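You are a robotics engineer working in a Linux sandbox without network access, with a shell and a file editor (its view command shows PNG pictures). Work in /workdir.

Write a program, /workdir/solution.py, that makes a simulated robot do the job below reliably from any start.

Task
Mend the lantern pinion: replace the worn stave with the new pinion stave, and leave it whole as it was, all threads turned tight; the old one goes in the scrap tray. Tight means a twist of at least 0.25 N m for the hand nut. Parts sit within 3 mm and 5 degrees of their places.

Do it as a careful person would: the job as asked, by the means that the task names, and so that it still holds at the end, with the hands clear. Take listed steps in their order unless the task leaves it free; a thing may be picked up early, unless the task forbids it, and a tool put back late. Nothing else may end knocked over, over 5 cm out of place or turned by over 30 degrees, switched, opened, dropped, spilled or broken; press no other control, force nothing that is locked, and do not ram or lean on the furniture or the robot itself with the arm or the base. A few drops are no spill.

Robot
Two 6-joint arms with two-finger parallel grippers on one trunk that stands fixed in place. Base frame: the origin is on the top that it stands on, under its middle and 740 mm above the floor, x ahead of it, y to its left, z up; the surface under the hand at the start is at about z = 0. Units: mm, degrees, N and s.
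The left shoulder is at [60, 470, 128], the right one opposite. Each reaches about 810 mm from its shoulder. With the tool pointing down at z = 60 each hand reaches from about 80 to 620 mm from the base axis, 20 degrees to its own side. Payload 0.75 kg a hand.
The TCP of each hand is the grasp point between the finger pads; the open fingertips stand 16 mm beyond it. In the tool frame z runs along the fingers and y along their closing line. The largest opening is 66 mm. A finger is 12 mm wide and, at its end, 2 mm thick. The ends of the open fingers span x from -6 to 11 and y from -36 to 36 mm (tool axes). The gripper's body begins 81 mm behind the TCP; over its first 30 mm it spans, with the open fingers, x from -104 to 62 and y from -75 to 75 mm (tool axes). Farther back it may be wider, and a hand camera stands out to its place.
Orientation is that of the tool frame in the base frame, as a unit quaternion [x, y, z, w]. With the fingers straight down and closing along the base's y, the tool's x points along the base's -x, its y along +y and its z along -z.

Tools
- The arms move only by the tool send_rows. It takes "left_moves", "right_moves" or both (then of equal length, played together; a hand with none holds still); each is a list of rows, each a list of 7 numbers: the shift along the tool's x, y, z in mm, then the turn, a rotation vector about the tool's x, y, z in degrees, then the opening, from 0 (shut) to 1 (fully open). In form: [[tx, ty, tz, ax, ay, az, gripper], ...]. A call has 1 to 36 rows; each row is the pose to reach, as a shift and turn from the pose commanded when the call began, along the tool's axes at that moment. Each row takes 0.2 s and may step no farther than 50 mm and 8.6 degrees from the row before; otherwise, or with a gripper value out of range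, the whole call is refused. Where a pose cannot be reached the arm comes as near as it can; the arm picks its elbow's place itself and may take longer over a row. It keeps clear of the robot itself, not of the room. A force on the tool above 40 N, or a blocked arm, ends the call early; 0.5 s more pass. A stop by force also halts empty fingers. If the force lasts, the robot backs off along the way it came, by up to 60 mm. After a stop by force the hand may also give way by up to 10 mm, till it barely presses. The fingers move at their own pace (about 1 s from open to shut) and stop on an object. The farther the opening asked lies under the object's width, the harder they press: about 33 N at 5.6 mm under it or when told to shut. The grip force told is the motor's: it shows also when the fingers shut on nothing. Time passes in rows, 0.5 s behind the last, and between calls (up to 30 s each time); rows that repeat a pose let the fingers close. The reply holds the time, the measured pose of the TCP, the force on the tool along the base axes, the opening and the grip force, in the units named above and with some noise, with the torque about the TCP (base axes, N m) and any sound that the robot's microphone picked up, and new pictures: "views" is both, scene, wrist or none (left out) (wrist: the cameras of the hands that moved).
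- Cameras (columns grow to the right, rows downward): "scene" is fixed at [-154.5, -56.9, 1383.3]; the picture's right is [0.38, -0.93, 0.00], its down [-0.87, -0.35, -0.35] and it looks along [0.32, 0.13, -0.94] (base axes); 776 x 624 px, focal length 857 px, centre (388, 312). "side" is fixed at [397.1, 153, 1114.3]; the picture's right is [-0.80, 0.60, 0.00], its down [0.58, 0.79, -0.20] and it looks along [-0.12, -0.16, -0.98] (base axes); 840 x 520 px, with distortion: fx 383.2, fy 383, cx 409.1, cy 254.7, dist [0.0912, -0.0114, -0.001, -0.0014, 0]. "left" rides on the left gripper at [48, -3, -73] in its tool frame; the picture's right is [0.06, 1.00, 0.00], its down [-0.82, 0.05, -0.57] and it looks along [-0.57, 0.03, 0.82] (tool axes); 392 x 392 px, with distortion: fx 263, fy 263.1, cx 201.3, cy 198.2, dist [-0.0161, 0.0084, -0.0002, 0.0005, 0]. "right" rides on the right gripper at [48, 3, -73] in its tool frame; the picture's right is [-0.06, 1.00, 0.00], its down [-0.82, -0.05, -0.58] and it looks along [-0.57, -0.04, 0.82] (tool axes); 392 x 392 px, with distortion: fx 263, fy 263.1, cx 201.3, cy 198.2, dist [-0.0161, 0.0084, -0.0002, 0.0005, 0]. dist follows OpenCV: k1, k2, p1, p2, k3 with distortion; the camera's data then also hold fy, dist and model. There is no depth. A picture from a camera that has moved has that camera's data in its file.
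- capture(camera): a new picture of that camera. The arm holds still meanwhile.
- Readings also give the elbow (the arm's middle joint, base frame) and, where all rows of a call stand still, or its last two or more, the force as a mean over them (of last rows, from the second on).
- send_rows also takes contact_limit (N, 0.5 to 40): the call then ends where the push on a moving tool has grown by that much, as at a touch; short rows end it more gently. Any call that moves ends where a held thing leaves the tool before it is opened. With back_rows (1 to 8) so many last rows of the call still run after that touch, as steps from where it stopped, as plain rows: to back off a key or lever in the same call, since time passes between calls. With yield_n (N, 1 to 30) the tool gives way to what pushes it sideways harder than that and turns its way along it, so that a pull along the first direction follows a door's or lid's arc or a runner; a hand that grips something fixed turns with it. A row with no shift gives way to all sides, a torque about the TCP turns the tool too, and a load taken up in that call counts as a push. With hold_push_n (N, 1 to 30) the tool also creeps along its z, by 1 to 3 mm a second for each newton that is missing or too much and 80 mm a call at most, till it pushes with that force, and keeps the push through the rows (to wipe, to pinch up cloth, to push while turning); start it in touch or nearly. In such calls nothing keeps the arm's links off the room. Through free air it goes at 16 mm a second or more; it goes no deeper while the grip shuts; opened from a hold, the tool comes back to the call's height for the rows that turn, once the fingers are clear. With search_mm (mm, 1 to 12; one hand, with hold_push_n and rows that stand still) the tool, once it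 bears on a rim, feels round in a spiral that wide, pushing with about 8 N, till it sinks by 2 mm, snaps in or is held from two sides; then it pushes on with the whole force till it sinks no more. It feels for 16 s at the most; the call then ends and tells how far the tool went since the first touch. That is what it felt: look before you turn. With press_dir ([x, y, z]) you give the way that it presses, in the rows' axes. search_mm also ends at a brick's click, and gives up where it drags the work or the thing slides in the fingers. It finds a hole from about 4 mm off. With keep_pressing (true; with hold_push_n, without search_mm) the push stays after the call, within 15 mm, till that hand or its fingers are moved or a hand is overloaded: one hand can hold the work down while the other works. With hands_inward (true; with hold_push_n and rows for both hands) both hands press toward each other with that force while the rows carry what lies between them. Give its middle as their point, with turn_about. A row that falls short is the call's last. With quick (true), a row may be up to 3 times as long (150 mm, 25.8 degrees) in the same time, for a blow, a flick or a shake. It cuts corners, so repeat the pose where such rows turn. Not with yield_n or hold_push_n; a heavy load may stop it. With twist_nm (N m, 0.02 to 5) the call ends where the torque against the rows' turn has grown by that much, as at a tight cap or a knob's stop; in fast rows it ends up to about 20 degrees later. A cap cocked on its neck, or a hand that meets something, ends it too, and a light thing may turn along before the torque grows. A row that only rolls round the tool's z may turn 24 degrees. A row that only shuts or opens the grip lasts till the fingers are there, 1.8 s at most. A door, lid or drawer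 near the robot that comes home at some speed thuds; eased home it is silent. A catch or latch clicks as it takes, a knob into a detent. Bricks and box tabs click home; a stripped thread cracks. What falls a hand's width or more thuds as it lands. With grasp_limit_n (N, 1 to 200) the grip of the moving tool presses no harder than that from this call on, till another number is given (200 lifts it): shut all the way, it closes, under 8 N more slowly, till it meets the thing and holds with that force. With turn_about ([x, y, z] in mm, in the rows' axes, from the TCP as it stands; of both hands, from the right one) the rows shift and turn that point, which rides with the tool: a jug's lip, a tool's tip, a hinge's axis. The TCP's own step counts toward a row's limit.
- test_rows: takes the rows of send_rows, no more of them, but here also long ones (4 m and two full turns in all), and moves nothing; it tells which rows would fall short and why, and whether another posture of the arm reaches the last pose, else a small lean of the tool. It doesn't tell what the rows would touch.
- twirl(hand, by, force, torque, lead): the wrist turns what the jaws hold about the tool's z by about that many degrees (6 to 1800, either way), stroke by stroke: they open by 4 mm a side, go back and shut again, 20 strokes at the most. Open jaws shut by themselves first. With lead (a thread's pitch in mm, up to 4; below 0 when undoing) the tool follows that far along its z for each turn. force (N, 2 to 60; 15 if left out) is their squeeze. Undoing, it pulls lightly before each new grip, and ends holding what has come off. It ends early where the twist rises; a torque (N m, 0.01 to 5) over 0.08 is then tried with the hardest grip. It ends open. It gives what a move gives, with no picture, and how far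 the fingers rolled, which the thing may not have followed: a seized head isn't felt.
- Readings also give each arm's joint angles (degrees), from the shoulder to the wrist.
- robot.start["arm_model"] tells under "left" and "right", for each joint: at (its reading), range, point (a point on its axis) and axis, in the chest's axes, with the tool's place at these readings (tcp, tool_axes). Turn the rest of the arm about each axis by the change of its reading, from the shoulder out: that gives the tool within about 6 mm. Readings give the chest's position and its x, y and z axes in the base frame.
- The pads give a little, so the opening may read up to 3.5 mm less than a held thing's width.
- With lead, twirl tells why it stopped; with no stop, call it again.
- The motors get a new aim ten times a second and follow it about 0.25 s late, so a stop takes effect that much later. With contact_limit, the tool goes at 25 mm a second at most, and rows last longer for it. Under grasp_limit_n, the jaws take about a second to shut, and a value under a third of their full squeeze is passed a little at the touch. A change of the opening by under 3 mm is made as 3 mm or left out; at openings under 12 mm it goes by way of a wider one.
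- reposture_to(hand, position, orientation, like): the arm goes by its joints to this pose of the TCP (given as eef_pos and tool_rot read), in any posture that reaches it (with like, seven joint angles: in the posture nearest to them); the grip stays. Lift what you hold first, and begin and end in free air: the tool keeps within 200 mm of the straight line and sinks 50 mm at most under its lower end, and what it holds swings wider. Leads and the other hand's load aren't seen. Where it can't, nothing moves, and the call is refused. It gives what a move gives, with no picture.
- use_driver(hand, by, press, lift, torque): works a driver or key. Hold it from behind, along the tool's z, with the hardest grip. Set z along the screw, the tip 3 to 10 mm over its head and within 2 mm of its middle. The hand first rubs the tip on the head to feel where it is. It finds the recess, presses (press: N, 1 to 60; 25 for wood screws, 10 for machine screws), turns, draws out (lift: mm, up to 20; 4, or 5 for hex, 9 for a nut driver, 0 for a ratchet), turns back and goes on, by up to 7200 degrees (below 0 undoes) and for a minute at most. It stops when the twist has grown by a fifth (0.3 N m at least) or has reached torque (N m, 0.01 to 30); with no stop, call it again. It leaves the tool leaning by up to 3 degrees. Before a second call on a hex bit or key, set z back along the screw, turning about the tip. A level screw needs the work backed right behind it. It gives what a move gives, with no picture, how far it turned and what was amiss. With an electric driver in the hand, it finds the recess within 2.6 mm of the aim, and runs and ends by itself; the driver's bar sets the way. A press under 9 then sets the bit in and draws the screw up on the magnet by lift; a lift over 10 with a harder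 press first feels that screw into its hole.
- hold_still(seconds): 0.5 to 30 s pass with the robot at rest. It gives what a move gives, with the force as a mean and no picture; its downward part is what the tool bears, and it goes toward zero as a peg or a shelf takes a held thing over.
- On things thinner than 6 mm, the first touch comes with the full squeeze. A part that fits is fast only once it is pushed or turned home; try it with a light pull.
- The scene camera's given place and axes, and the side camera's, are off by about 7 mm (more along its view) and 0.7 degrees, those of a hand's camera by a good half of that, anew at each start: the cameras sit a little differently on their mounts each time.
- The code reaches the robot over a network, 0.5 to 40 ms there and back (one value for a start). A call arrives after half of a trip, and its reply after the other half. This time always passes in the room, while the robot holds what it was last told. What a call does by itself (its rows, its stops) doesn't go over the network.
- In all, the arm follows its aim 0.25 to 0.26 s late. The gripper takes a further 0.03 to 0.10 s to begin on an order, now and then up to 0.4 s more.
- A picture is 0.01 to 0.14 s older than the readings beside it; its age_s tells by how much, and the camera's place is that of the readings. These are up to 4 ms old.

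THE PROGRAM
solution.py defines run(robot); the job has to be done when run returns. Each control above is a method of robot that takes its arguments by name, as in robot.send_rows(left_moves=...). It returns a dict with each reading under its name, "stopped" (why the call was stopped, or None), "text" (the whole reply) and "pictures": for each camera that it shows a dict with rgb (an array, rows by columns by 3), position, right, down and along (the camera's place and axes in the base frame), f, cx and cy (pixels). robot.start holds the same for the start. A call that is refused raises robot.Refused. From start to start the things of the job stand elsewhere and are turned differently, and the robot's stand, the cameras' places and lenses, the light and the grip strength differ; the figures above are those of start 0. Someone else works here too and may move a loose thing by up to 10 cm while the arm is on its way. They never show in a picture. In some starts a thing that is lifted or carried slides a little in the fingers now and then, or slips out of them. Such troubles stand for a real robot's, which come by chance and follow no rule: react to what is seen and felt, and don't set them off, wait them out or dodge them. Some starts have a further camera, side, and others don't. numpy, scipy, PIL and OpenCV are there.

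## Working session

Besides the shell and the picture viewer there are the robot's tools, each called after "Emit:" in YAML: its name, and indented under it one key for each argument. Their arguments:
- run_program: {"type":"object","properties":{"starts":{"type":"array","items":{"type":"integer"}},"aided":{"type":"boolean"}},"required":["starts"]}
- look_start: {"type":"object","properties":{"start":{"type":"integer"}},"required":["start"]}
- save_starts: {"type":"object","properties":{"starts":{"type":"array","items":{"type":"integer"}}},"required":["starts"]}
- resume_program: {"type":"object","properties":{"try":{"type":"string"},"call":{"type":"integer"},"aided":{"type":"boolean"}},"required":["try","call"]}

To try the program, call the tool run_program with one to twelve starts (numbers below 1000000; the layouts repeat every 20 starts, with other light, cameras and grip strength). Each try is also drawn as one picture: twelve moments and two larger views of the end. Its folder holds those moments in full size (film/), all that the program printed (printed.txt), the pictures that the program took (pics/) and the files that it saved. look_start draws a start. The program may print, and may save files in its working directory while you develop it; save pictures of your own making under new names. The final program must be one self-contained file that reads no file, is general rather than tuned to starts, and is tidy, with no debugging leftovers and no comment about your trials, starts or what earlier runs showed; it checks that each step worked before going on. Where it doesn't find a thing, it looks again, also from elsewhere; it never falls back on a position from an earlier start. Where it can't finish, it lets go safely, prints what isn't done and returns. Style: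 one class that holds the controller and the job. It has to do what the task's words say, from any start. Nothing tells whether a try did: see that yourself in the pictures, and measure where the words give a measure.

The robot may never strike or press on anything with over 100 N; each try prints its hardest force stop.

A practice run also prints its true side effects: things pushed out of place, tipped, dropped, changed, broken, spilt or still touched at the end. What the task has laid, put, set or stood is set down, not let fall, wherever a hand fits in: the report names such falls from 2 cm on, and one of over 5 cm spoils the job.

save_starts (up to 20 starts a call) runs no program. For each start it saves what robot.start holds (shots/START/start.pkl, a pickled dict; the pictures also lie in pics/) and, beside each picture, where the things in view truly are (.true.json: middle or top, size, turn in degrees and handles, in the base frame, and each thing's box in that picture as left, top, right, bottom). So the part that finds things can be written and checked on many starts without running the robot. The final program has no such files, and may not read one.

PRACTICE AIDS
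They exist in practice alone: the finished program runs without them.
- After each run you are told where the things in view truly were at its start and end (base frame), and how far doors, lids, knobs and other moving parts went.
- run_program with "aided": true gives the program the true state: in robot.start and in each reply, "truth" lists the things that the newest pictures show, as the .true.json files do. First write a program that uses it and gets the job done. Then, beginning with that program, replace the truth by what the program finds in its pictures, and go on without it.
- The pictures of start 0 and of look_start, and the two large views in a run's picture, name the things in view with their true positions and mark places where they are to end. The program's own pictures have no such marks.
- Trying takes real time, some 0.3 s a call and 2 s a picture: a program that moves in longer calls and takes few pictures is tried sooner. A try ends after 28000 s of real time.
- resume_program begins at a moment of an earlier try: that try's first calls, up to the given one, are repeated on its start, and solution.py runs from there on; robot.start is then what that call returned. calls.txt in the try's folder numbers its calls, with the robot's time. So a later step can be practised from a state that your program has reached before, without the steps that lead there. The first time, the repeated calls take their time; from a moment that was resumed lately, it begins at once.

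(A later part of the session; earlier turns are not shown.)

View /workdir/view/m.png

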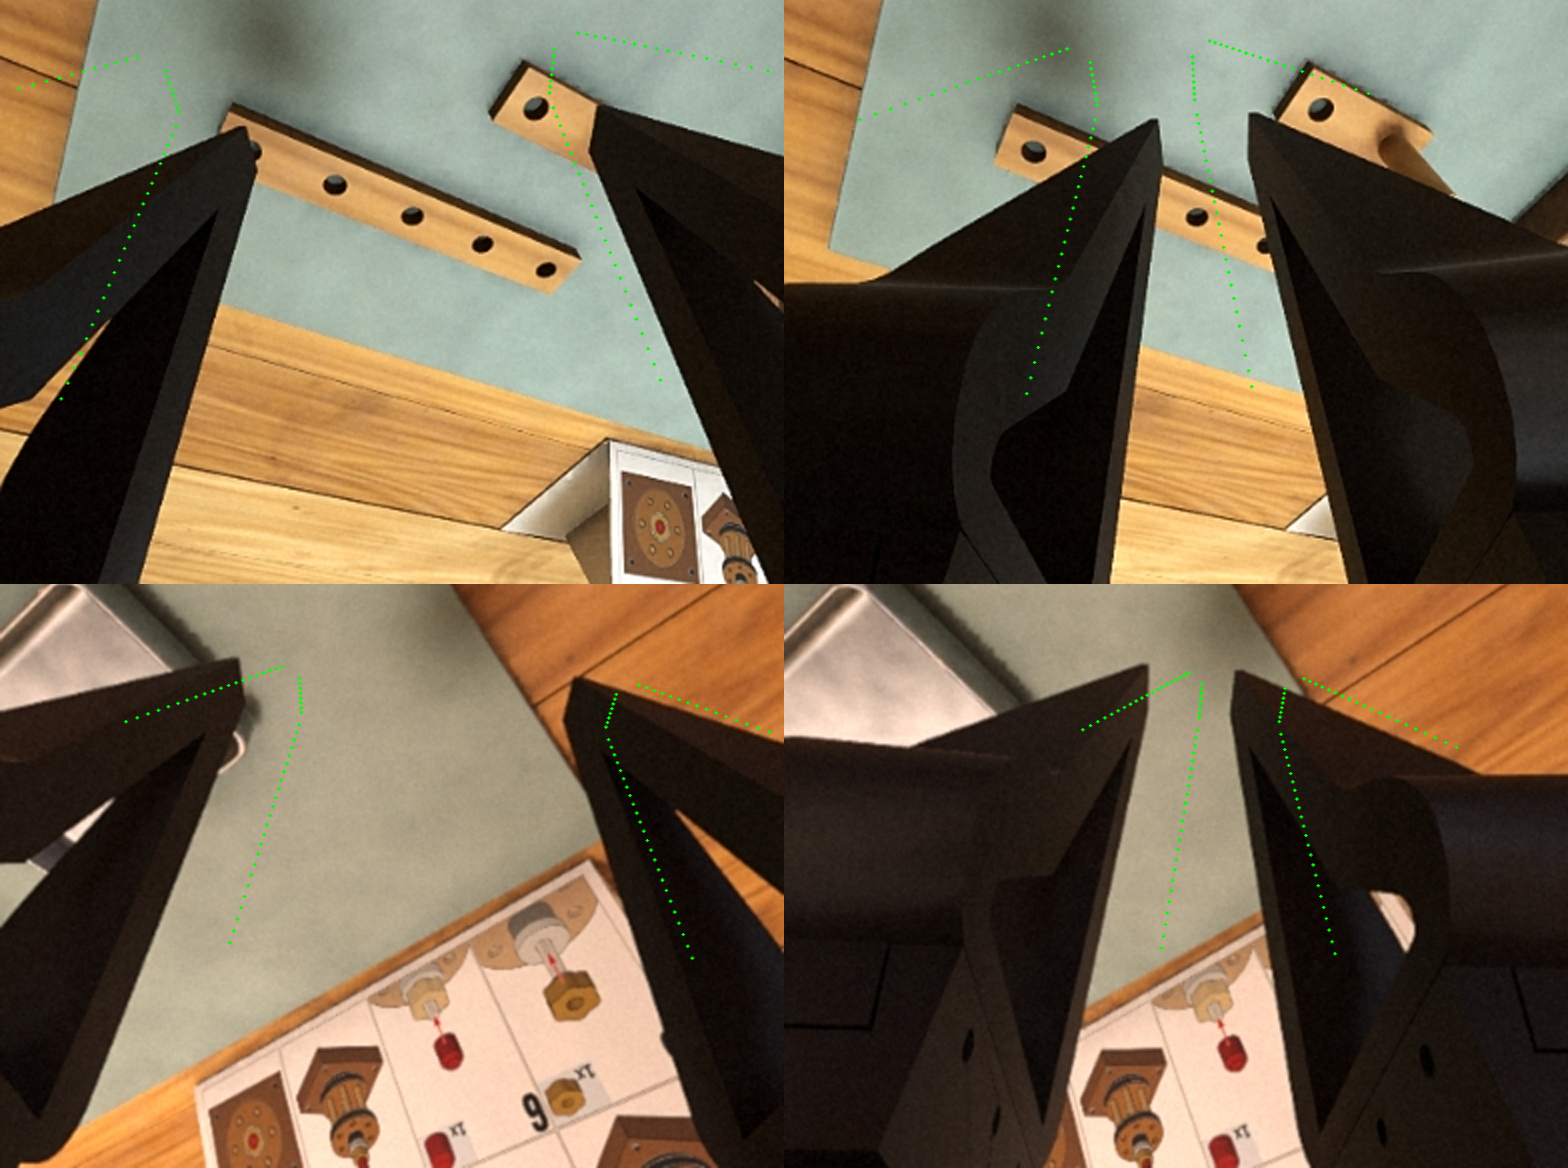

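```bash
cd /workdir && ls -la && ls src runs view | head -100 && cat src/a_geo.py
```

```text
total 396
drwxr-xr-x  9 agent agent   4096 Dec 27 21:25 .
drwxr-xr-x 22 root  root    4096 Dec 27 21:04 ..
drwxr-xr-x  2 agent agent   4096 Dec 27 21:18 __pycache__
-rw-r--r--  1 agent agent  40266 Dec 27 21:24 bundle.pkl
-rw-r--r--  1 agent agent   2576 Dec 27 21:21 bundle.py
-rw-r--r--  1 agent agent   2716 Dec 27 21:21 calib_model.py
-rw-r--r--  1 agent agent   1127 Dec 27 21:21 dev.py
-rw-r--r--  1 agent agent 282013 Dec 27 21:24 err.pkl
-rw-r--r--  1 agent agent    948 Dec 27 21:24 err1.py
-rw-r--r--  1 agent agent   1161 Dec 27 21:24 err2.py
-rw-r--r--  1 agent agent    471 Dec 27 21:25 fing1.py
-rw-r--r--  1 agent agent   3804 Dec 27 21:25 fing2.py
-rw-r--r--  1 agent agent   1592 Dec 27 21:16 kin.py
-rw-r--r--  1 agent agent    659 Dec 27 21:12 montage.py
drwxr-xr-x  2 agent agent   4096 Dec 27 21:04 pics
-rw-r--r--  1 agent agent   1227 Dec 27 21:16 plot.py
drwxr-xr-x  9 agent agent   4096 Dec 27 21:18 runs
drwxr-xr-x 22 agent agent   4096 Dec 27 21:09 shots
-rw-r--r--  1 agent agent   2632 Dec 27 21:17 solution.py
drwxr-xr-x  2 agent agent   4096 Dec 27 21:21 src
drwxr-xr-x  3 agent agent   4096 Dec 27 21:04 start0
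drwxr-xr-x  2 agent agent   4096 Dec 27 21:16 view
runs:
002_start0
003_start0
003_start1
004_start0
004_start1
004_start19
004_start22

src:
a_geo.py
b_vis.py

view:
card.png
m.png
p.png
scenes0.png
scenes12.png
scenes16.png
scenes4.png
scenes8.png
scenes_rest.png
work.png
work2.png
import cv2
import numpy as np
from scipy.spatial.transform import Rotation

cv2.setNumThreads(1)

UP = np.array([0.0, 0.0, 1.0])
NONE = np.zeros(3)


# ---------------------------------------------------------------- poses (4 x 4, mm)

def unit(v):
    v = np.asarray(v, float)
    return v / (np.linalg.norm(v, axis=-1, keepdims=True) + 1e-12)


def skew(v):
    return np.array([[0, -v[2], v[1]], [v[2], 0, -v[0]], [-v[1], v[0], 0.0]])


def turn(rotvec):
    return cv2.Rodrigues(np.asarray(rotvec, float))[0]


def rotvec(R):
    return Rotation.from_matrix(R).as_rotvec()


def pose(p=NONE, R=None):
    T = np.eye(4)
    T[:3, 3] = p
    if R is not None:
        T[:3, :3] = R
    return T


def upright(x, y, z, yaw=0.0):
    return pose([x, y, z], turn(UP * yaw))


def inv(T):
    return pose(-T[:3, :3].T @ T[:3, 3], T[:3, :3].T)


def apply(T, points):
    return np.asarray(points, float) @ T[:3, :3].T + T[:3, 3]


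def step(d):
    """The pose for a shift and a rotation vector."""
    return pose(d[:3], turn(d[3:]))


def gap(A, B):
    """Shift and rotation vector that lead from A to B, in A's axes."""
    D = inv(A) @ B
    return np.r_[D[:3, 3], rotvec(D[:3, :3])]


def adjoint(T):
    R = T[:3, :3]
    return np.block([[R, skew(T[:3, 3]) @ R], [np.zeros((3, 3)), R]])


def yaw_of(T):
    return np.arctan2(T[1, 0], T[0, 0])


def tilt_of(T):
    """Degrees between a pose's z and the vertical."""
    return np.degrees(np.arccos(min(1.0, abs(T[2, 2]))))


def wrap(angle, period=2 * np.pi):
    return (angle + period / 2) % period - period / 2


def spread(mm, degrees):
    """Standard deviations of a pose as a 6 x 6 factor; each argument is one number or three."""
    return np.diag(np.r_[np.ones(3) * mm, np.radians(np.ones(3) * degrees)])
```

```bash
cd /workdir && cat src/b_vis.py && cat dev.py
```

```text
# ---------------------------------------------------------------- shapes

# How the colour changes across an edge, from outside to inside.
DARK = np.array([-0.6, -0.4, 0.0])
LIGHT = -DARK
WARM = np.array([1.0, -0.6, -0.4])
RED = np.array([1.0, -1.0, 0.0])
ANY = NONE


class Shape:
    """Edges and solids of a rigid thing in its own frame.

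    An edge point has a place, a tangent (the inside lies to its left), a radius of rounding, a
    colour key, a face that must be turned to the camera and one that must be turned away.
    """

    def __init__(self):
        self.edges = np.zeros((0, 17))
        self.solids = []

    def add(self, points, tangents, key, radius=0.0, front=NONE, back=NONE, tag=0):
        rows = np.zeros((len(points), 17))
        rows[:, 0:3], rows[:, 3:6], rows[:, 6] = points, unit(tangents), radius
        rows[:, 7:10], rows[:, 10:13], rows[:, 13:16], rows[:, 16] = key, front, back, tag
        self.edges = np.vstack([self.edges, rows])

    def line(self, a, b, n, key, **more):
        a, b = np.asarray(a, float), np.asarray(b, float)
        self.add(a + np.outer((np.arange(n) + 0.5) / n, b - a), b - a, key, **more)

    def ring(self, centre, r, n, key, side=0, face=UP, **more):
        """A level circle; side 1 keeps the half whose wall is seen and -1 the other half."""
        a = (np.arange(n) + 0.5) * 2 * np.pi / n
        out = np.c_[np.cos(a), np.sin(a), np.zeros(n)]
        self.add(np.asarray(centre) + r * out, np.cross(face, out), key, front=face, back=-side * out, **more)

    def foot(self, centre, r, n, key, face=UP, **more):
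        """The far end of a round wall, where the wall is seen."""
        a = (np.arange(n) + 0.5) * 2 * np.pi / n
        out = np.c_[np.cos(a), np.sin(a), np.zeros(n)]
        self.add(np.asarray(centre) + r * out, np.cross(face, out), key, front=out, back=-face, **more)

    def sides(self, x, y, z0, z1, r, n, key, **more):
        """The outline of an upright cylinder."""
        self.line([x, y, z0], [x, y, z1], n, key, radius=r, **more)
        self.line([x, y, z1], [x, y, z0], n, key, radius=r, **more)

    def block(self, x, y, hx, hy, z0, z1, pitch, key, radius=0.0, crease=None, feet=True, tag=0):
        """The outline of a box with rounded edges, and the creases of its top."""
        corners = np.array([[1, -1], [1, 1], [-1, 1], [-1, -1], [1, -1]]) * [hx - radius, hy - radius] + [x, y]
        for a, b in zip(corners, corners[1:]):
            along = unit(np.r_[b - a, 0])
            out = np.cross(along, UP)
            a, b = np.r_[a, 0] + 2 * along, np.r_[b, 0] - 2 * along
            n = max(2, round(np.linalg.norm(b - a) / pitch))
            top, low = UP * (z1 - radius), UP * (z0 + radius)
            self.line(a + top, b + top, n, key, radius=radius, front=UP, back=out, tag=tag)
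            if feet:
                self.line(a + low, b + low, n, key, radius=radius, front=out, tag=tag + 1)
            if crease is not None:
                self.line(a + top, b + top, n, crease, front=UP, back=-out, tag=tag + 2)

    def cylinder(self, x, y, z0, z1, r):
        self.solids.append((x, y, z0, z1, r, None))

    def box(self, x, y, z0, z1, hx, hy):
        self.solids.append((x, y, z0, z1, hx, hy))

    def join(self, other, T=np.eye(4)):
        """Takes in another shape that stands upright at T."""
        rows = other.edges.copy()
        rows[:, 0:3] = apply(T, rows[:, 0:3])
        for k in (3, 10, 13):
            rows[:, k:k + 3] = rows[:, k:k + 3] @ T[:3, :3].T
        self.edges = np.vstack([self.edges, rows])
        for x, y, z0, z1, a, b in other.solids:
            x, y, z = apply(T, [x, y, 0])
            self.solids.append((x, y, z0 + z, z1 + z, a, b))
        return self

    def outline(self, eye):
        """The edge points as they lie for a camera at eye, and which of them face it."""
        e = self.edges
        d = e[:, 0:3] - eye
        across = d - np.sum(d * e[:, 3:6], 1, keepdims=True) * e[:, 3:6]
        s = np.minimum(e[:, 6:7] / np.linalg.norm(across, axis=1, keepdims=True), 1)
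        points = e[:, 0:3] + e[:, 6:7] * (unit(np.cross(d, e[:, 3:6])) * np.sqrt(1 - s * s) - s * unit(across))
        d = unit(d)
        return points, (np.sum(d * e[:, 10:13], 1) <= 0) & (np.sum(d * e[:, 13:16], 1) >= 0)

    def hides(self, eye, points, grow=-0.8):
        """Which points lie behind the solids, grown by so much, for a camera at eye."""
        d = points - eye
        d = np.where(np.abs(d) < 1e-9, 1e-9, d)
        hidden = np.zeros(len(points), bool)
        for x, y, z0, z1, a, b in self.solids:
            ends = (np.array([z0 - grow, z1 + grow]) - eye[2]) / d[:, 2:3]
            first, last = np.maximum(ends.min(1), 0), np.minimum(ends.max(1), 1)
            o = eye[:2] - [x, y]
            if b is None:
                A, B = np.sum(d[:, :2] ** 2, 1), d[:, :2] @ o
                root = np.sqrt(np.maximum(B * B - A * (o @ o - (a + grow) ** 2), 0))
                first, last = np.maximum(first, (-B - root) / A), np.minimum(last, (-B + root) / A)
            else:
                for k, half in enumerate((a + grow, b + grow)):
                    ends = (np.array([-half, half]) - o[k]) / d[:, k:k + 1]
                    first, last = np.maximum(first, ends.min(1)), np.minimum(last, ends.max(1))
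            hidden |= first < last
        return hidden


# ---------------------------------------------------------------- pictures

class Fit:
    """A shape laid on a picture: its pose in the camera, what the edges tell of it, how many agree."""

    def __init__(self, T, info, pull, seen, good, tags):
        self.T, self.info, self.pull, self.seen, self.good, self.tags = T, info, pull, seen, good, tags
        self.share = good / max(seen, 1)


class Picture:
    def __init__(self, data):
        self.rgb = np.asarray(data["rgb"])
        self.image = cv2.GaussianBlur(self.rgb.astype(np.float32), (0, 0), 0.7)
        self.height, self.width = self.rgb.shape[:2]
        self.f = np.array([data["f"], data.get("fy", data["f"])], float)
        self.centre = np.array([data["cx"], data["cy"]], float) - 0.5
        self.dist = np.array(data.get("dist", np.zeros(5)), float)
        axes = np.array([data["right"], data["down"], data["along"]], float).T
        self.told = pose(data["position"], Rotation.from_matrix(axes).as_matrix())
        self.blind = np.zeros((self.height, self.width), bool)
        self.slopes = {}

    def project(self, points):
        xy = points[..., :2] / np.maximum(points[..., 2:], 1.0)
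        k1, k2, p1, p2, k3 = self.dist
        x, y = xy[..., 0], xy[..., 1]
        r2 = np.minimum(x * x + y * y, 3.0)
        g = 1 + r2 * (k1 + r2 * (k2 + r2 * k3))
        bent = np.stack([x * g + 2 * p1 * x * y + p2 * (r2 + 2 * x * x),
                         y * g + p1 * (r2 + 2 * y * y) + 2 * p2 * x * y], -1)
        return bent * self.f + self.centre

    def rays(self, pixels):
        K = np.array([[self.f[0], 0, self.centre[0]], [0, self.f[1], self.centre[1]], [0, 0, 1]])
        xy = cv2.undistortPoints(np.asarray(pixels, float).reshape(-1, 1, 2), K, self.dist).reshape(-1, 2)
        return np.c_[xy, np.ones(len(xy))]

    def shows(self, pixels, margin=3):
        u, v = np.round(pixels[..., 0]).astype(int), np.round(pixels[..., 1]).astype(int)
        inside = (u >= margin) & (u < self.width - margin) & (v >= margin) & (v < self.height - margin)
        return inside & ~self.blind[np.clip(v, 0, self.height - 1), np.clip(u, 0, self.width - 1)]

    def sample(self, pixels, image=None):
        pixels = np.asarray(pixels, np.float32)
        flat = pixels.reshape(len(pixels), -1, 2)
        out = cv2.remap(self.image if image is None else image, flat, None, cv2.INTER_LINEAR,
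                        borderMode=cv2.BORDER_REPLICATE)
        return out.reshape(pixels.shape[:-1] + out.shape[2:])

    def lay(self, shape, T, others=(), clip=True):
        """The edge points in sight: their numbers, places in the shape, pixels and outward normals.

        others lists (shape, pose in the camera) of things that may stand in the way.
        """
        eye = inv(T)[:3, 3]
        points, ok = shape.outline(eye)
        ahead = apply(T, points)
        pixels = self.project(ahead)
        ok &= ahead[:, 2] > 15
        if clip:
            ok &= self.shows(pixels)
        index = np.flatnonzero(ok)
        index = index[~shape.hides(eye, points[index])]
        for other, place in others:
            back = inv(place)
            index = index[~other.hides(back[:3, 3], apply(back, ahead[index]), grow=1.0)]
        along = unit(self.project(ahead[index] + 0.1 * shape.edges[index, 3:6] @ T[:3, :3].T) - pixels[index])
        return index, points[index], pixels[index], np.c_[-along[:, 1], along[:, 0]]

    def crossings(self, pixels, normals, keys, reach):
        """Up to three edges along each normal: how far out they lie and how strong they are."""
        offsets = np.arange(-reach - 1.5, reach + 1.51, 0.5)
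        along = np.c_[normals[:, 1], -normals[:, 0]]
        grid = pixels[:, None] + offsets[None, :, None] * normals[:, None]
        colour = sum(self.sample(grid + s * along[:, None]) for s in (-1, 0, 1)) / 3
        change = (colour[:, :-4] - colour[:, 4:]) / 2
        keyed = np.einsum("nkc,nc->nk", change, keys)
        slope = np.where(keys.any(1)[:, None], keyed, np.linalg.norm(change, axis=2) / 1.7)
        left, mid, right = slope[:, :-2], slope[:, 1:-1], slope[:, 2:]
        level = 0.03 * colour[:, 3:-3].max(2) + 1.0
        strength = np.where((mid > left) & (mid >= right), mid / level, 0)
        place = offsets[3:-3] + 0.25 * (left - right) / np.minimum(left - 2 * mid + right, -1e-6)
        best = np.argsort(-strength, 1)[:, :3]
        return np.take_along_axis(place, best, 1), np.take_along_axis(strength, best, 1)

    def fit(self, shape, T, doubt, others=(), reaches=(5, 3, 2)):
        """Moves the shape from T, within the doubt (a 6 x k factor in its axes), onto the edges."""
        start, moved = T, np.zeros(doubt.shape[1])
        for reach in reaches:
            index, points, pixels, normals = self.lay(shape, T, others)
            if len(index) < 6:
                return Fit(start, np.zeros((6, 6)), np.zeros(6), len(index), 0, {})
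            places, strengths = self.crossings(pixels, normals, shape.edges[index, 7:10], reach)
            trust = np.where(strengths > 0.6, strengths / (strengths + 1.5), 0)
            for width in (0.8 * reach, 0.5 * reach, 0.4 * reach):
                ahead = apply(T, points)
                miss = places - np.sum((self.project(ahead) - pixels) * normals, 1)[:, None]
                weight = trust / (1 + (miss / width) ** 2) ** 2
                pick = weight.argmax(1)[:, None]
                miss, weight = np.take_along_axis(miss, pick, 1)[:, 0], np.take_along_axis(weight, pick, 1)[:, 0]
                n = normals * self.f / ahead[:, 2:]
                push = np.c_[n, -np.sum(n * ahead[:, :2], 1) / ahead[:, 2]] @ T[:3, :3]
                J = np.c_[push, np.cross(points, push)]
                weight = weight / (0.35 * reach) ** 2
                info, pull = J.T @ (J * weight[:, None]), J.T @ (miss * weight)
                change = np.linalg.solve(doubt.T @ info @ doubt + np.eye(len(moved)), doubt.T @ pull - moved)
                moved = moved + change
                T = start @ step(doubt @ moved)
                pull = pull - info @ doubt @ change
        good = (np.abs(miss) < 1.0) & (weight > 0)
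        tags = shape.edges[index, 16].astype(int)
        self.last = (index, points, pixels, normals, np.take_along_axis(places, pick, 1)[:, 0], weight, miss)
        return Fit(T, info, pull, len(index), int(good.sum()),
                   {t: (int(good[tags == t].sum()), int((tags == t).sum())) for t in np.unique(tags)})

    def agreement(self, pixels, normals, keys, blur):
        """For edge points (one row for each trial), how well each lies on an edge of its kind: 0 to 1."""
        if blur not in self.slopes:
            soft = cv2.GaussianBlur(self.image, (0, 0), blur)
            level = (0.03 * soft.max(2, keepdims=True) + 1.0) / (0.6 + 0.5 * blur)
            self.slopes[blur] = np.concatenate([cv2.Sobel(soft, -1, 1, 0, ksize=1) / 2 / level,
                                                cv2.Sobel(soft, -1, 0, 1, ksize=1) / 2 / level], 2)
        u = np.clip(np.round(pixels[..., 0]).astype(int), 0, self.width - 1)
        v = np.clip(np.round(pixels[..., 1]).astype(int), 0, self.height - 1)
        g = self.slopes[blur][v, u]
        nx, ny = normals[..., 0:1].astype(np.float32), normals[..., 1:2].astype(np.float32)
        across, along = -(g[..., :3] * nx + g[..., 3:] * ny), g[..., :3] * ny - g[..., 3:] * nx
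        keyed = keys.any(1)
        keys = keys.astype(np.float32)
        a = np.where(keyed, np.sum(across * keys, -1), np.linalg.norm(across, axis=-1) / 1.7)
        b = np.where(keyed, np.abs(np.sum(along * keys, -1)), np.linalg.norm(along, axis=-1) / 1.7)
        a = np.maximum(a - b, 0)
        return a / (a + 1.5) * self.shows(pixels)

    def search(self, shape, T, doubt, reach, others=(), keep=4, rolls=(0,), scales=(1,)):
        """Like fit, but first tries the shape up to reach pixels away from where T puts it."""
        index, points, pixels, normals = self.lay(shape, T, others, clip=False)
        near = (np.abs(pixels - self.centre) < self.centre + reach).all(1)
        chosen = np.flatnonzero(near)[::max(1, int(near.sum()) // 160)]
        if len(chosen) < 6:
            return self.fit(shape, T, doubt, others)
        points, pixels, normals = points[chosen], pixels[chosen], normals[chosen]
        keys, middle = shape.edges[index[chosen], 7:10], pixels.mean(0)
        span = np.arange(-reach, reach + 1, 3.0)
        shifts = np.stack(np.meshgrid(span, span), -1).reshape(-1, 1, 2)
        trials = []
        for roll in rolls:
            R = turn(UP * np.radians(roll))[:2, :2]
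            for scale in scales:
                moved = (pixels - middle) @ R.T * scale + middle + shifts
                score = self.agreement(moved, normals @ R.T, keys, 1.8).sum(1)
                grid = score.reshape(len(span), -1).astype(np.float32)
                peaks = np.flatnonzero(grid >= cv2.dilate(grid, np.ones((3, 3))))
                trials += [(score[k], moved[k]) for k in peaks[np.argsort(-score[peaks])[:keep]]]
        trials.sort(key=lambda trial: -trial[0])
        fits = [self.fit(shape, self.settle(points, goal, T, doubt), doubt, others) for _, goal in trials[:keep]]
        return max(fits, key=lambda fit: fit.good)

    def settle(self, points, pixels, T, doubt):
        """The pose near T that brings these points to these pixels."""
        moved = np.zeros(doubt.shape[1])
        for _ in range(3):
            here = self.project(apply(T @ step(doubt @ moved), points))
            J = np.stack([(self.project(apply(T @ step(doubt @ (moved + 0.01 * e)), points)) - here).ravel() * 100
                          for e in np.eye(len(moved))], 1)
            weight = 2.0 / len(points)
            moved += np.linalg.solve(weight * J.T @ J + np.eye(len(moved)),
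                                     weight * J.T @ (pixels - here).ravel() - moved)
        return T @ step(doubt @ moved)
import sys,pickle,glob,json,time
for _f in ['a_geo','b_vis']: exec(compile(open(f'/workdir/src/{_f}.py').read(),_f,'exec'))
np.set_printoptions(precision=2,suppress=True,linewidth=200)
def overlay(pic,items,scale=2.5,crop=None,text=None):
    im=cv2.resize(pic.rgb,None,fx=scale,fy=scale,interpolation=cv2.INTER_CUBIC)[:,:,::-1].copy()
    cols=[(0,255,0),(255,0,255),(255,255,0),(0,255,255),(0,0,255)]
    for k,it in enumerate(items):
        idx,pts,px,nr=pic.lay(it[0],it[1],it[2] if len(it)>2 else ())
        for p in px: cv2.circle(im,tuple(np.round(((p+0.5)*scale-0.5)*16).astype(int)),int(16*1.1),cols[k%5],-1,cv2.LINE_AA,4)
    if crop is not None:
        a=[int(c*scale) for c in crop]; im=im[max(a[1],0):a[3],max(a[0],0):a[2]].copy()
    if text: cv2.putText(im,text,(4,14),0,0.5,(0,255,255),1,cv2.LINE_AA)
    return im
def grid(ims,out,cols=3):
    h=max(i.shape[0] for i in ims); w=max(i.shape[1] for i in ims); rows=(len(ims)+cols-1)//cols
    W=np.zeros((rows*h,cols*w,3),np.uint8)
    for k,i in enumerate(ims): W[(k//cols)*h:(k//cols)*h+i.shape[0],(k%cols)*w:(k%cols)*w+i.shape[1]]=i
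    cv2.imwrite(out,W)
```

```bash
cd /workdir && cat calib_model.py kin.py fing2.py solution.py
```

```text
from dev import *
P0=dict(px=75,py=85,pz=44,prad=3,bx=61,by=71,bz=45,br=5.2,lz=74,lr=57,lb=61,lbr=57.5,tz=148,tr=57,tb=135.5,tbr=57.5,hr=6.5,pr=41.3,hubr=19,capr=11,capz=214,
        r1x=10,r1y=-230,r1hx=18,r1hy=45,rz=25,r1h=25,rhr=6.5,r2x=105,r2y=-275,r2hx=16,r2hy=130,r2p=55,r2hr=6.5,bdx=55,bdhx=175,bdhy=470,bdz=12)
def model(p,board=True):
    s=Shape()
    s.block(0,0,p['px'],p['py'],12,p['pz'],6,WARM,radius=p['prad'],tag=1); s.box(0,0,12,p['pz']-1,p['px']-1,p['py']-1)
    for a in (-1,1):
        for b in (-1,1): s.ring([a*p['bx'],b*p['by'],p['bz']],p['br'],12,DARK,tag=4)
    s.ring([0,0,p['lz']],p['lr'],64,LIGHT,side=1,tag=5); s.ring([0,0,p['lz']],p['lr'],64,WARM,side=-1,tag=6)
    s.foot([0,0,p['lb']],p['lbr'],64,DARK,tag=7)
    s.cylinder(0,0,60,74,57)
    s.ring([0,0,p['tz']],p['tr'],80,LIGHT,side=1,tag=8); s.ring([0,0,p['tz']],p['tr'],80,WARM,side=-1,tag=9)
    s.foot([0,0,p['tb']],p['tbr'],64,DARK,tag=10)
    s.cylinder(0,0,134,148,57)
    for k in range(6):
        a=np.radians(30+60*k); x,y=p['pr']*np.cos(a),p['pr']*np.sin(a)
        s.ring([x,y,p['tz']],p['hr'],14,DARK,tag=11); s.cylinder(x,y,74,134,9)
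    s.foot([0,0,p['tz']],p['hubr'],32,DARK,tag=12); s.sides(0,0,150,166,p['hubr'],4,DARK,tag=13); s.cylinder(0,0,148,168,19)
    s.cylinder(0,0,168,176,23.5); s.cylinder(0,0,176,194,21); s.cylinder(0,0,196,214,11)
    s.sides(0,0,197,212,p['capr'],5,RED,tag=14); s.ring([0,0,p['capz']],p['capr'],24,RED,side=-1,tag=15); s.foot([0,0,196],p['capr'],24,RED,tag=16)
    if board:
        s.block(p['r1x'],p['r1y'],p['r1hx'],p['r1hy'],12,p['rz'],6,WARM,crease=LIGHT,feet=False,tag=20)
        s.ring([p['r1x'],p['r1y']-p['r1h'],p['rz']],p['rhr'],12,DARK,tag=23); s.cylinder(p['r1x'],p['r1y']+p['r1h'],25,98,10)
        s.block(p['r2x'],p['r2y'],p['r2hx'],p['r2hy'],12,p['rz'],6,WARM,crease=LIGHT,feet=False,tag=24)
        for k in range(-2,3): s.ring([p['r2x'],p['r2y']+k*p['r2p'],p['rz']],p['r2hr'],12,DARK,tag=27)
        s.block(p['bdx'],0,p['bdhx'],p['bdhy'],0,p['bdz'],15,-WARM,feet=False,tag=28)
    return s
def stand_true(i):
    t=json.load(open(f'shots/{i%20}/pics/000_scene.true.json'))
    c=[x for x in t['things'] if x['name']=='top disc'][0]['centre']; return upright(c[0],c[1],0)
if __name__=='__main__':
    ims=[]; s=model(P0); s0=model(P0,False)
    for i in (1,9,14,11):
        S=pickle.load(open(f'shots/{i}/start.pkl','rb')); pic=Picture(S['pictures']['scene'])
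        T=inv(pic.told)@stand_true(i)
        f=pic.search(s0,T,adjoint(inv(T))@spread(7,0.7),24); print(f.good,f.seen,gap(inv(T),inv(f.T)))
        c=pic.project(apply(f.T,[20,-120,60]))
        ims.append(overlay(pic,[(s,f.T)],2.4,(c[0]-200,c[1]-170,c[0]+200,c[1]+170)))
    grid(ims,'view/m.png',2)
import numpy as np
from scipy.spatial.transform import Rotation as Rot
def rot(axis,a):
    return Rot.from_rotvec(np.asarray(axis,float)*a).as_matrix()
class Kin:
    def __init__(s,start,h):
        m=start['arm_model'][h]; idx=[0,1,3,4,5,6]
        s.at=np.radians(np.array(m['at'])[idx]); s.rng=np.radians(np.array(m['range'])[idx])
        A=np.array(start['chest axes']).T; c=np.array(start['chest position'])
        A=np.eye(3); c=np.array([0,0,128.])
        s.pt=np.array(m['point'])[idx]@A.T+c; ax=np.array(m['axis'])[idx]@A.T
        s.ax=ax/np.linalg.norm(ax,axis=1)[:,None]
        s.T0=np.eye(4); s.T0[:3,3]=A@np.array(m['tcp'])+c
        s.T0[:3,:3]=Rot.from_matrix(A@np.array(m['tool_axes']).T).as_matrix()
    def fk(s,q,jac=False):
        T=np.eye(4); P=[];W=[]
        for i in range(6):
            P.append(T[:3,:3]@s.pt[i]+T[:3,3]); W.append(T[:3,:3]@s.ax[i])
            E=np.eye(4); E[:3,:3]=rot(s.ax[i],q[i]-s.at[i]); E[:3,3]=s.pt[i]-E[:3,:3]@s.pt[i]
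            T=T@E
        T=T@s.T0
        if not jac: return T
        P=np.array(P);W=np.array(W)
        return T,np.vstack([np.cross(W,T[:3,3]-P).T,W.T])
    def ik(s,T,q):
        q=np.array(q,float)
        for k in range(30):
            F,J=s.fk(q,True)
            e=np.r_[T[:3,3]-F[:3,3],Rot.from_matrix(T[:3,:3]@F[:3,:3].T).as_rotvec()]
            d=np.linalg.solve(J,e); d*=min(1,0.3/np.abs(d).max()) if np.abs(d).max()>0 else 1
            q+=d
            if np.abs(d).max()<1e-8: break
        return q
def TT(p,quat):
    T=np.eye(4); T[:3,3]=p; T[:3,:3]=Rot.from_quat(quat).as_matrix(); return T
from dev import *
from kin import TT
from scipy.optimize import least_squares
def finger(p,w):
    s=Shape()
    for sg in (1,-1):
        m=np.array([1,sg,1.]); o=np.array([0,w/2,0])
        segs=[([-6,p['y0'],16],[6,p['y0'],16],8,1,0.15,0.9),([p['xf'],p['yf'],-30],[p['xg'],p['y0'],16],24,2,0,0.97),([p['xn'],p['y0']+p['yn'],16],[p['xo'],p['yo'],-20],20,3,0.04,1)]
        for a,b,n,tag,t0,t1 in segs:
            a=(np.array(a)+o)*m; b=(np.array(b)+o)*m; a,b=a+t0*(b-a),a+t1*(b-a)
            if sg<0: a,b=b,a
            s.line(a,b,n,DARK,tag=tag)
    return s
def mount(h):
    sg=1 if h=='left' else -1
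    return pose([48,-3*sg,-73],Rotation.from_matrix([[0.0597*sg,-0.8166,-0.574],[0.9982,0.0488*sg,0.0345*sg],[0,-0.5752,0.8181]]).as_matrix())
if __name__=='__main__':
    S,L=pickle.load(open(f'runs/004_start22/log.pkl','rb'))
    rs=[r for (hh,p,q,r) in L if hh=='left'][-5:]; pic=Picture(rs[0]['pictures']['left'])
    def res(x):
        T=inv(mount('left')@pose(x[:3])); y0,xf,yf,xo,yo=x[3:]; R=[]
        pr=lambda p:pic.project(apply(T,p))
        def ld(a,b,q):
            a,b=pr(a),pr(b); d=unit(b-a); return (q[0]-a[0])*d[1]-(q[1]-a[1])*d[0]
        for w,sg,near,far,fe,oe in [(66.1,-1,(117.2,139.2),(120.8,162),(34.8,392),(0,168)),(66.1,1,(296.8,149.6),(290,172),(364.8,392),(392,181)),(17.1,-1,(184.4,142.8),(184.8,166),(140,392),(50,197)),(17.1,1,(232,146),(228.4,168.8),(266.8,392),(379,215))]:
            R+=list(pr([6,sg*(w/2+y0),16])+.5-near)+list(pr([-6,sg*(w/2+y0),16])+.5-far)+[ld([-6,sg*(w/2+y0),16],[xf,sg*(w/2+yf),-30],fe),ld([6,sg*(w/2+y0+1),16],[xo,sg*(w/2+yo),-20],oe)]
        return np.array(R)
    s=least_squares(res,[0,0,0,0,-20,1,15,15]); print(s.x,res(s.x))
    P=dict(zip(['y0','xf','yf','xo','yo'],s.x[3:])); P.update(xg=-6,xn=6,yn=1)
    groups=[]
    for i in (0,1,19,22):
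        S,L=pickle.load(open(f'runs/004_start{i}/log.pkl','rb'))
        for h in ('right','left'):
            rs=[r for (hh,p,q,r) in L if hh==h]; rs=rs[:3]+rs[-5:-1]
            pics=[(Picture(r['pictures'][h]),r[h+'_grip_width']) for r in rs]
            T=inv(mount(h)); D=spread(5,0.4)
            f=pics[0][0].search(finger(P,pics[0][1]),T,D,30,scales=(0.88,0.94,1,1.06,1.12)); print(i,h,f.good,f.seen)
            groups.append([pics,f.T,(i,h)])
    names=list(P)
    for it in range(8):
        H=np.eye(len(names))/9; g=np.zeros(len(names)); rr=[]
        for G in groups:
            T=G[1]; JP=[];JX=[];W=[];R=[]
            for pic,w in G[0]:
                s=finger(P,w); f=pic.fit(s,T,spread(1e-3,1e-3),reaches=(4 if it<3 else 2,)); idx,pts,px,nr,pl,wt,miss=pic.last
                JP.append(np.stack([np.sum((pic.project(apply(T,finger({**P,n:P[n]+1e-3},w).edges[idx,:3]))-px)*nr,1)*1e3 for n in names],1))
                JX.append(np.stack([np.sum((pic.project(apply(T@step(e*1e-5),pts))-px)*nr,1)*1e5 for e in np.eye(6)],1)); W.append(wt); R.append(pl)
            Jp,Jx,w,r=np.vstack(JP),np.vstack(JX),np.concatenate(W),np.concatenate(R); rr.append(r[(w>0)&(abs(r)<1.5)])
            Pi=np.diag(np.r_[0,0,0,[1/np.radians(.4)**2]*3]); e0=gap(inv(mount(G[2][1])),T)
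            A=Jx.T@(Jx*w[:,None])+Pi; B=Jx.T@(Jp*w[:,None]); Ai=np.linalg.inv(A); gx=Jx.T@(w*r)-Pi@e0
            H+=Jp.T@(Jp*w[:,None])-B.T@Ai@B; g+=Jp.T@(w*r)-B.T@Ai@gx; G.append((Ai,B,gx))
        d=np.linalg.solve(H,g)
        for n,dd in zip(names,d): P[n]+=dd
        for G in groups:
            Ai,B,gx=G.pop(); G[1]=G[1]@step(Ai@(gx-B@d))
    print({n:round(float(P[n]),2) for n in names},np.concatenate(rr).std(),np.sqrt(np.diag(np.linalg.inv(H))))
    for G in groups:
        e=gap(np.eye(4),inv(G[1])@inv(mount(G[2][1]))); print(G[2],e[:3],np.degrees(e[3:]))
    grid([overlay(pic,[(finger(P,w),G[1])],2,(0,100,392,392)) for G in groups[2:4] for pic,w in G[0][3::3]],'view/m.png',2)
import numpy as np, pickle, os, sys, time
sys.path.insert(0,'/workdir')
from scipy.spatial.transform import Rotation as Rot
from kin import *
def run(robot):
    log=[]
    st={'r':robot.start}
    def pose(h):
        r=st['r']; return np.array(r[h+'_eef_pos']), Rot.from_quat(r[h+'_tool_rot'])
    cmd={h:list(pose(h)) for h in ('left','right')}
    def goto(h,p,R,g=1.0,step=30,views='wrist',hold=2):
        p0,R0=cmd[h]
        d=R0.inv().apply(np.array(p)-p0); w=np.degrees((R0.inv()*R).as_rotvec())
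        n=int(max(1,np.ceil(np.linalg.norm(d)/step),np.ceil(np.linalg.norm(w)/8)))
        rows=[[*(d*k/n),*(w*k/n),g] for k in range(1,n+1)]
        rows+=[rows[-1]]*hold
        r=robot.send_rows(**{h+'_moves':[[float(x) for x in q] for q in rows]},views=views)
        st['r']=r; cmd[h]=[np.array(p,float),R]
        p1,R1=pose(h); print(h,np.round(p),np.round(p1-p,1),r['stopped'],r[h+'_joint angles'])
        if r['stopped']: cmd[h]=list(pose(h))
        if views!='none': log.append((h,np.array(p,float),R.as_quat(),r))
        return r
    down=Rot.from_quat([0,1,0,0])
    def D(yaw,pitch=0,roll=0): return Rot.from_euler('z',yaw,degrees=True)*Rot.from_euler('yx',[-pitch,roll],degrees=True)*down
    c=[t for t in robot.start['truth'] if t['name']=='top disc'][0]['centre']
    C=np.array([c[0],c[1],0.])
    for h in ('right','left'):
        sg=1 if h=='right' else -1
        sh=np.array([60,-470*sg,0.]); d=C-sh; L=np.linalg.norm(d); d/=L; t=np.array([-d[1],d[0],0]); a=np.degrees(np.arctan2(d[1],d[0]))
        goto(h,sh+d*300+[0,0,300],D(a),views='none')
        m=min(L,490)
        for rr,tt,z,yaw,pi,ro in [(m-150,0,280,0,0,0),(m-100,0,280,0,0,0),(m-50,0,280,0,0,0),(m-50,0,255,0,0,0),(m-20,0,255,0,0,0),(m,0,255,0,0,0),(m-20,0,255,0,0,0),(m-50,0,255,0,0,0),
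                                  (m-40,30,255,0,0,0),(m-40,0,255,0,0,0),(m-40,-30,255,0,0,0),(m-40,0,255,0,0,0),
                                  (m-20,-20,255,45,0,0),(m-10,-40,255,90,0,0),(m-20,-20,255,45,0,0),(m-20,20,255,-45,0,0),(m-10,40,255,-90,0,0),(m-20,20,255,-45,0,0),
                                  (m-40,0,255,0,10,0),(m-40,0,255,0,0,10),(m-40,0,255,0,0,-10),(L-70,0,250,0,20,0),(L-130,0,200,0,20,0),(L-150,0,150,0,25,0),(L-140,0,100,0,0,0),(L-160,0,220,0,0,0)]:
            goto(h,sh+d*rr+t*tt+[0,0,z],D(a+yaw,pi,ro))
        goto(h,sh+d*300+[0,0,250],D(a),views='none')
        goto(h,[280,-400*sg,200],D(a/2),views='wrist')
        for g in (0.75,0.5,0.25,0.0): goto(h,[280,-400*sg,200],D(a/2),g=g,views='wrist',hold=3)
        goto(h,[280,-450*sg,300],D(0),views='none')
    pickle.dump((robot.start,log),open('log.pkl','wb'))
```

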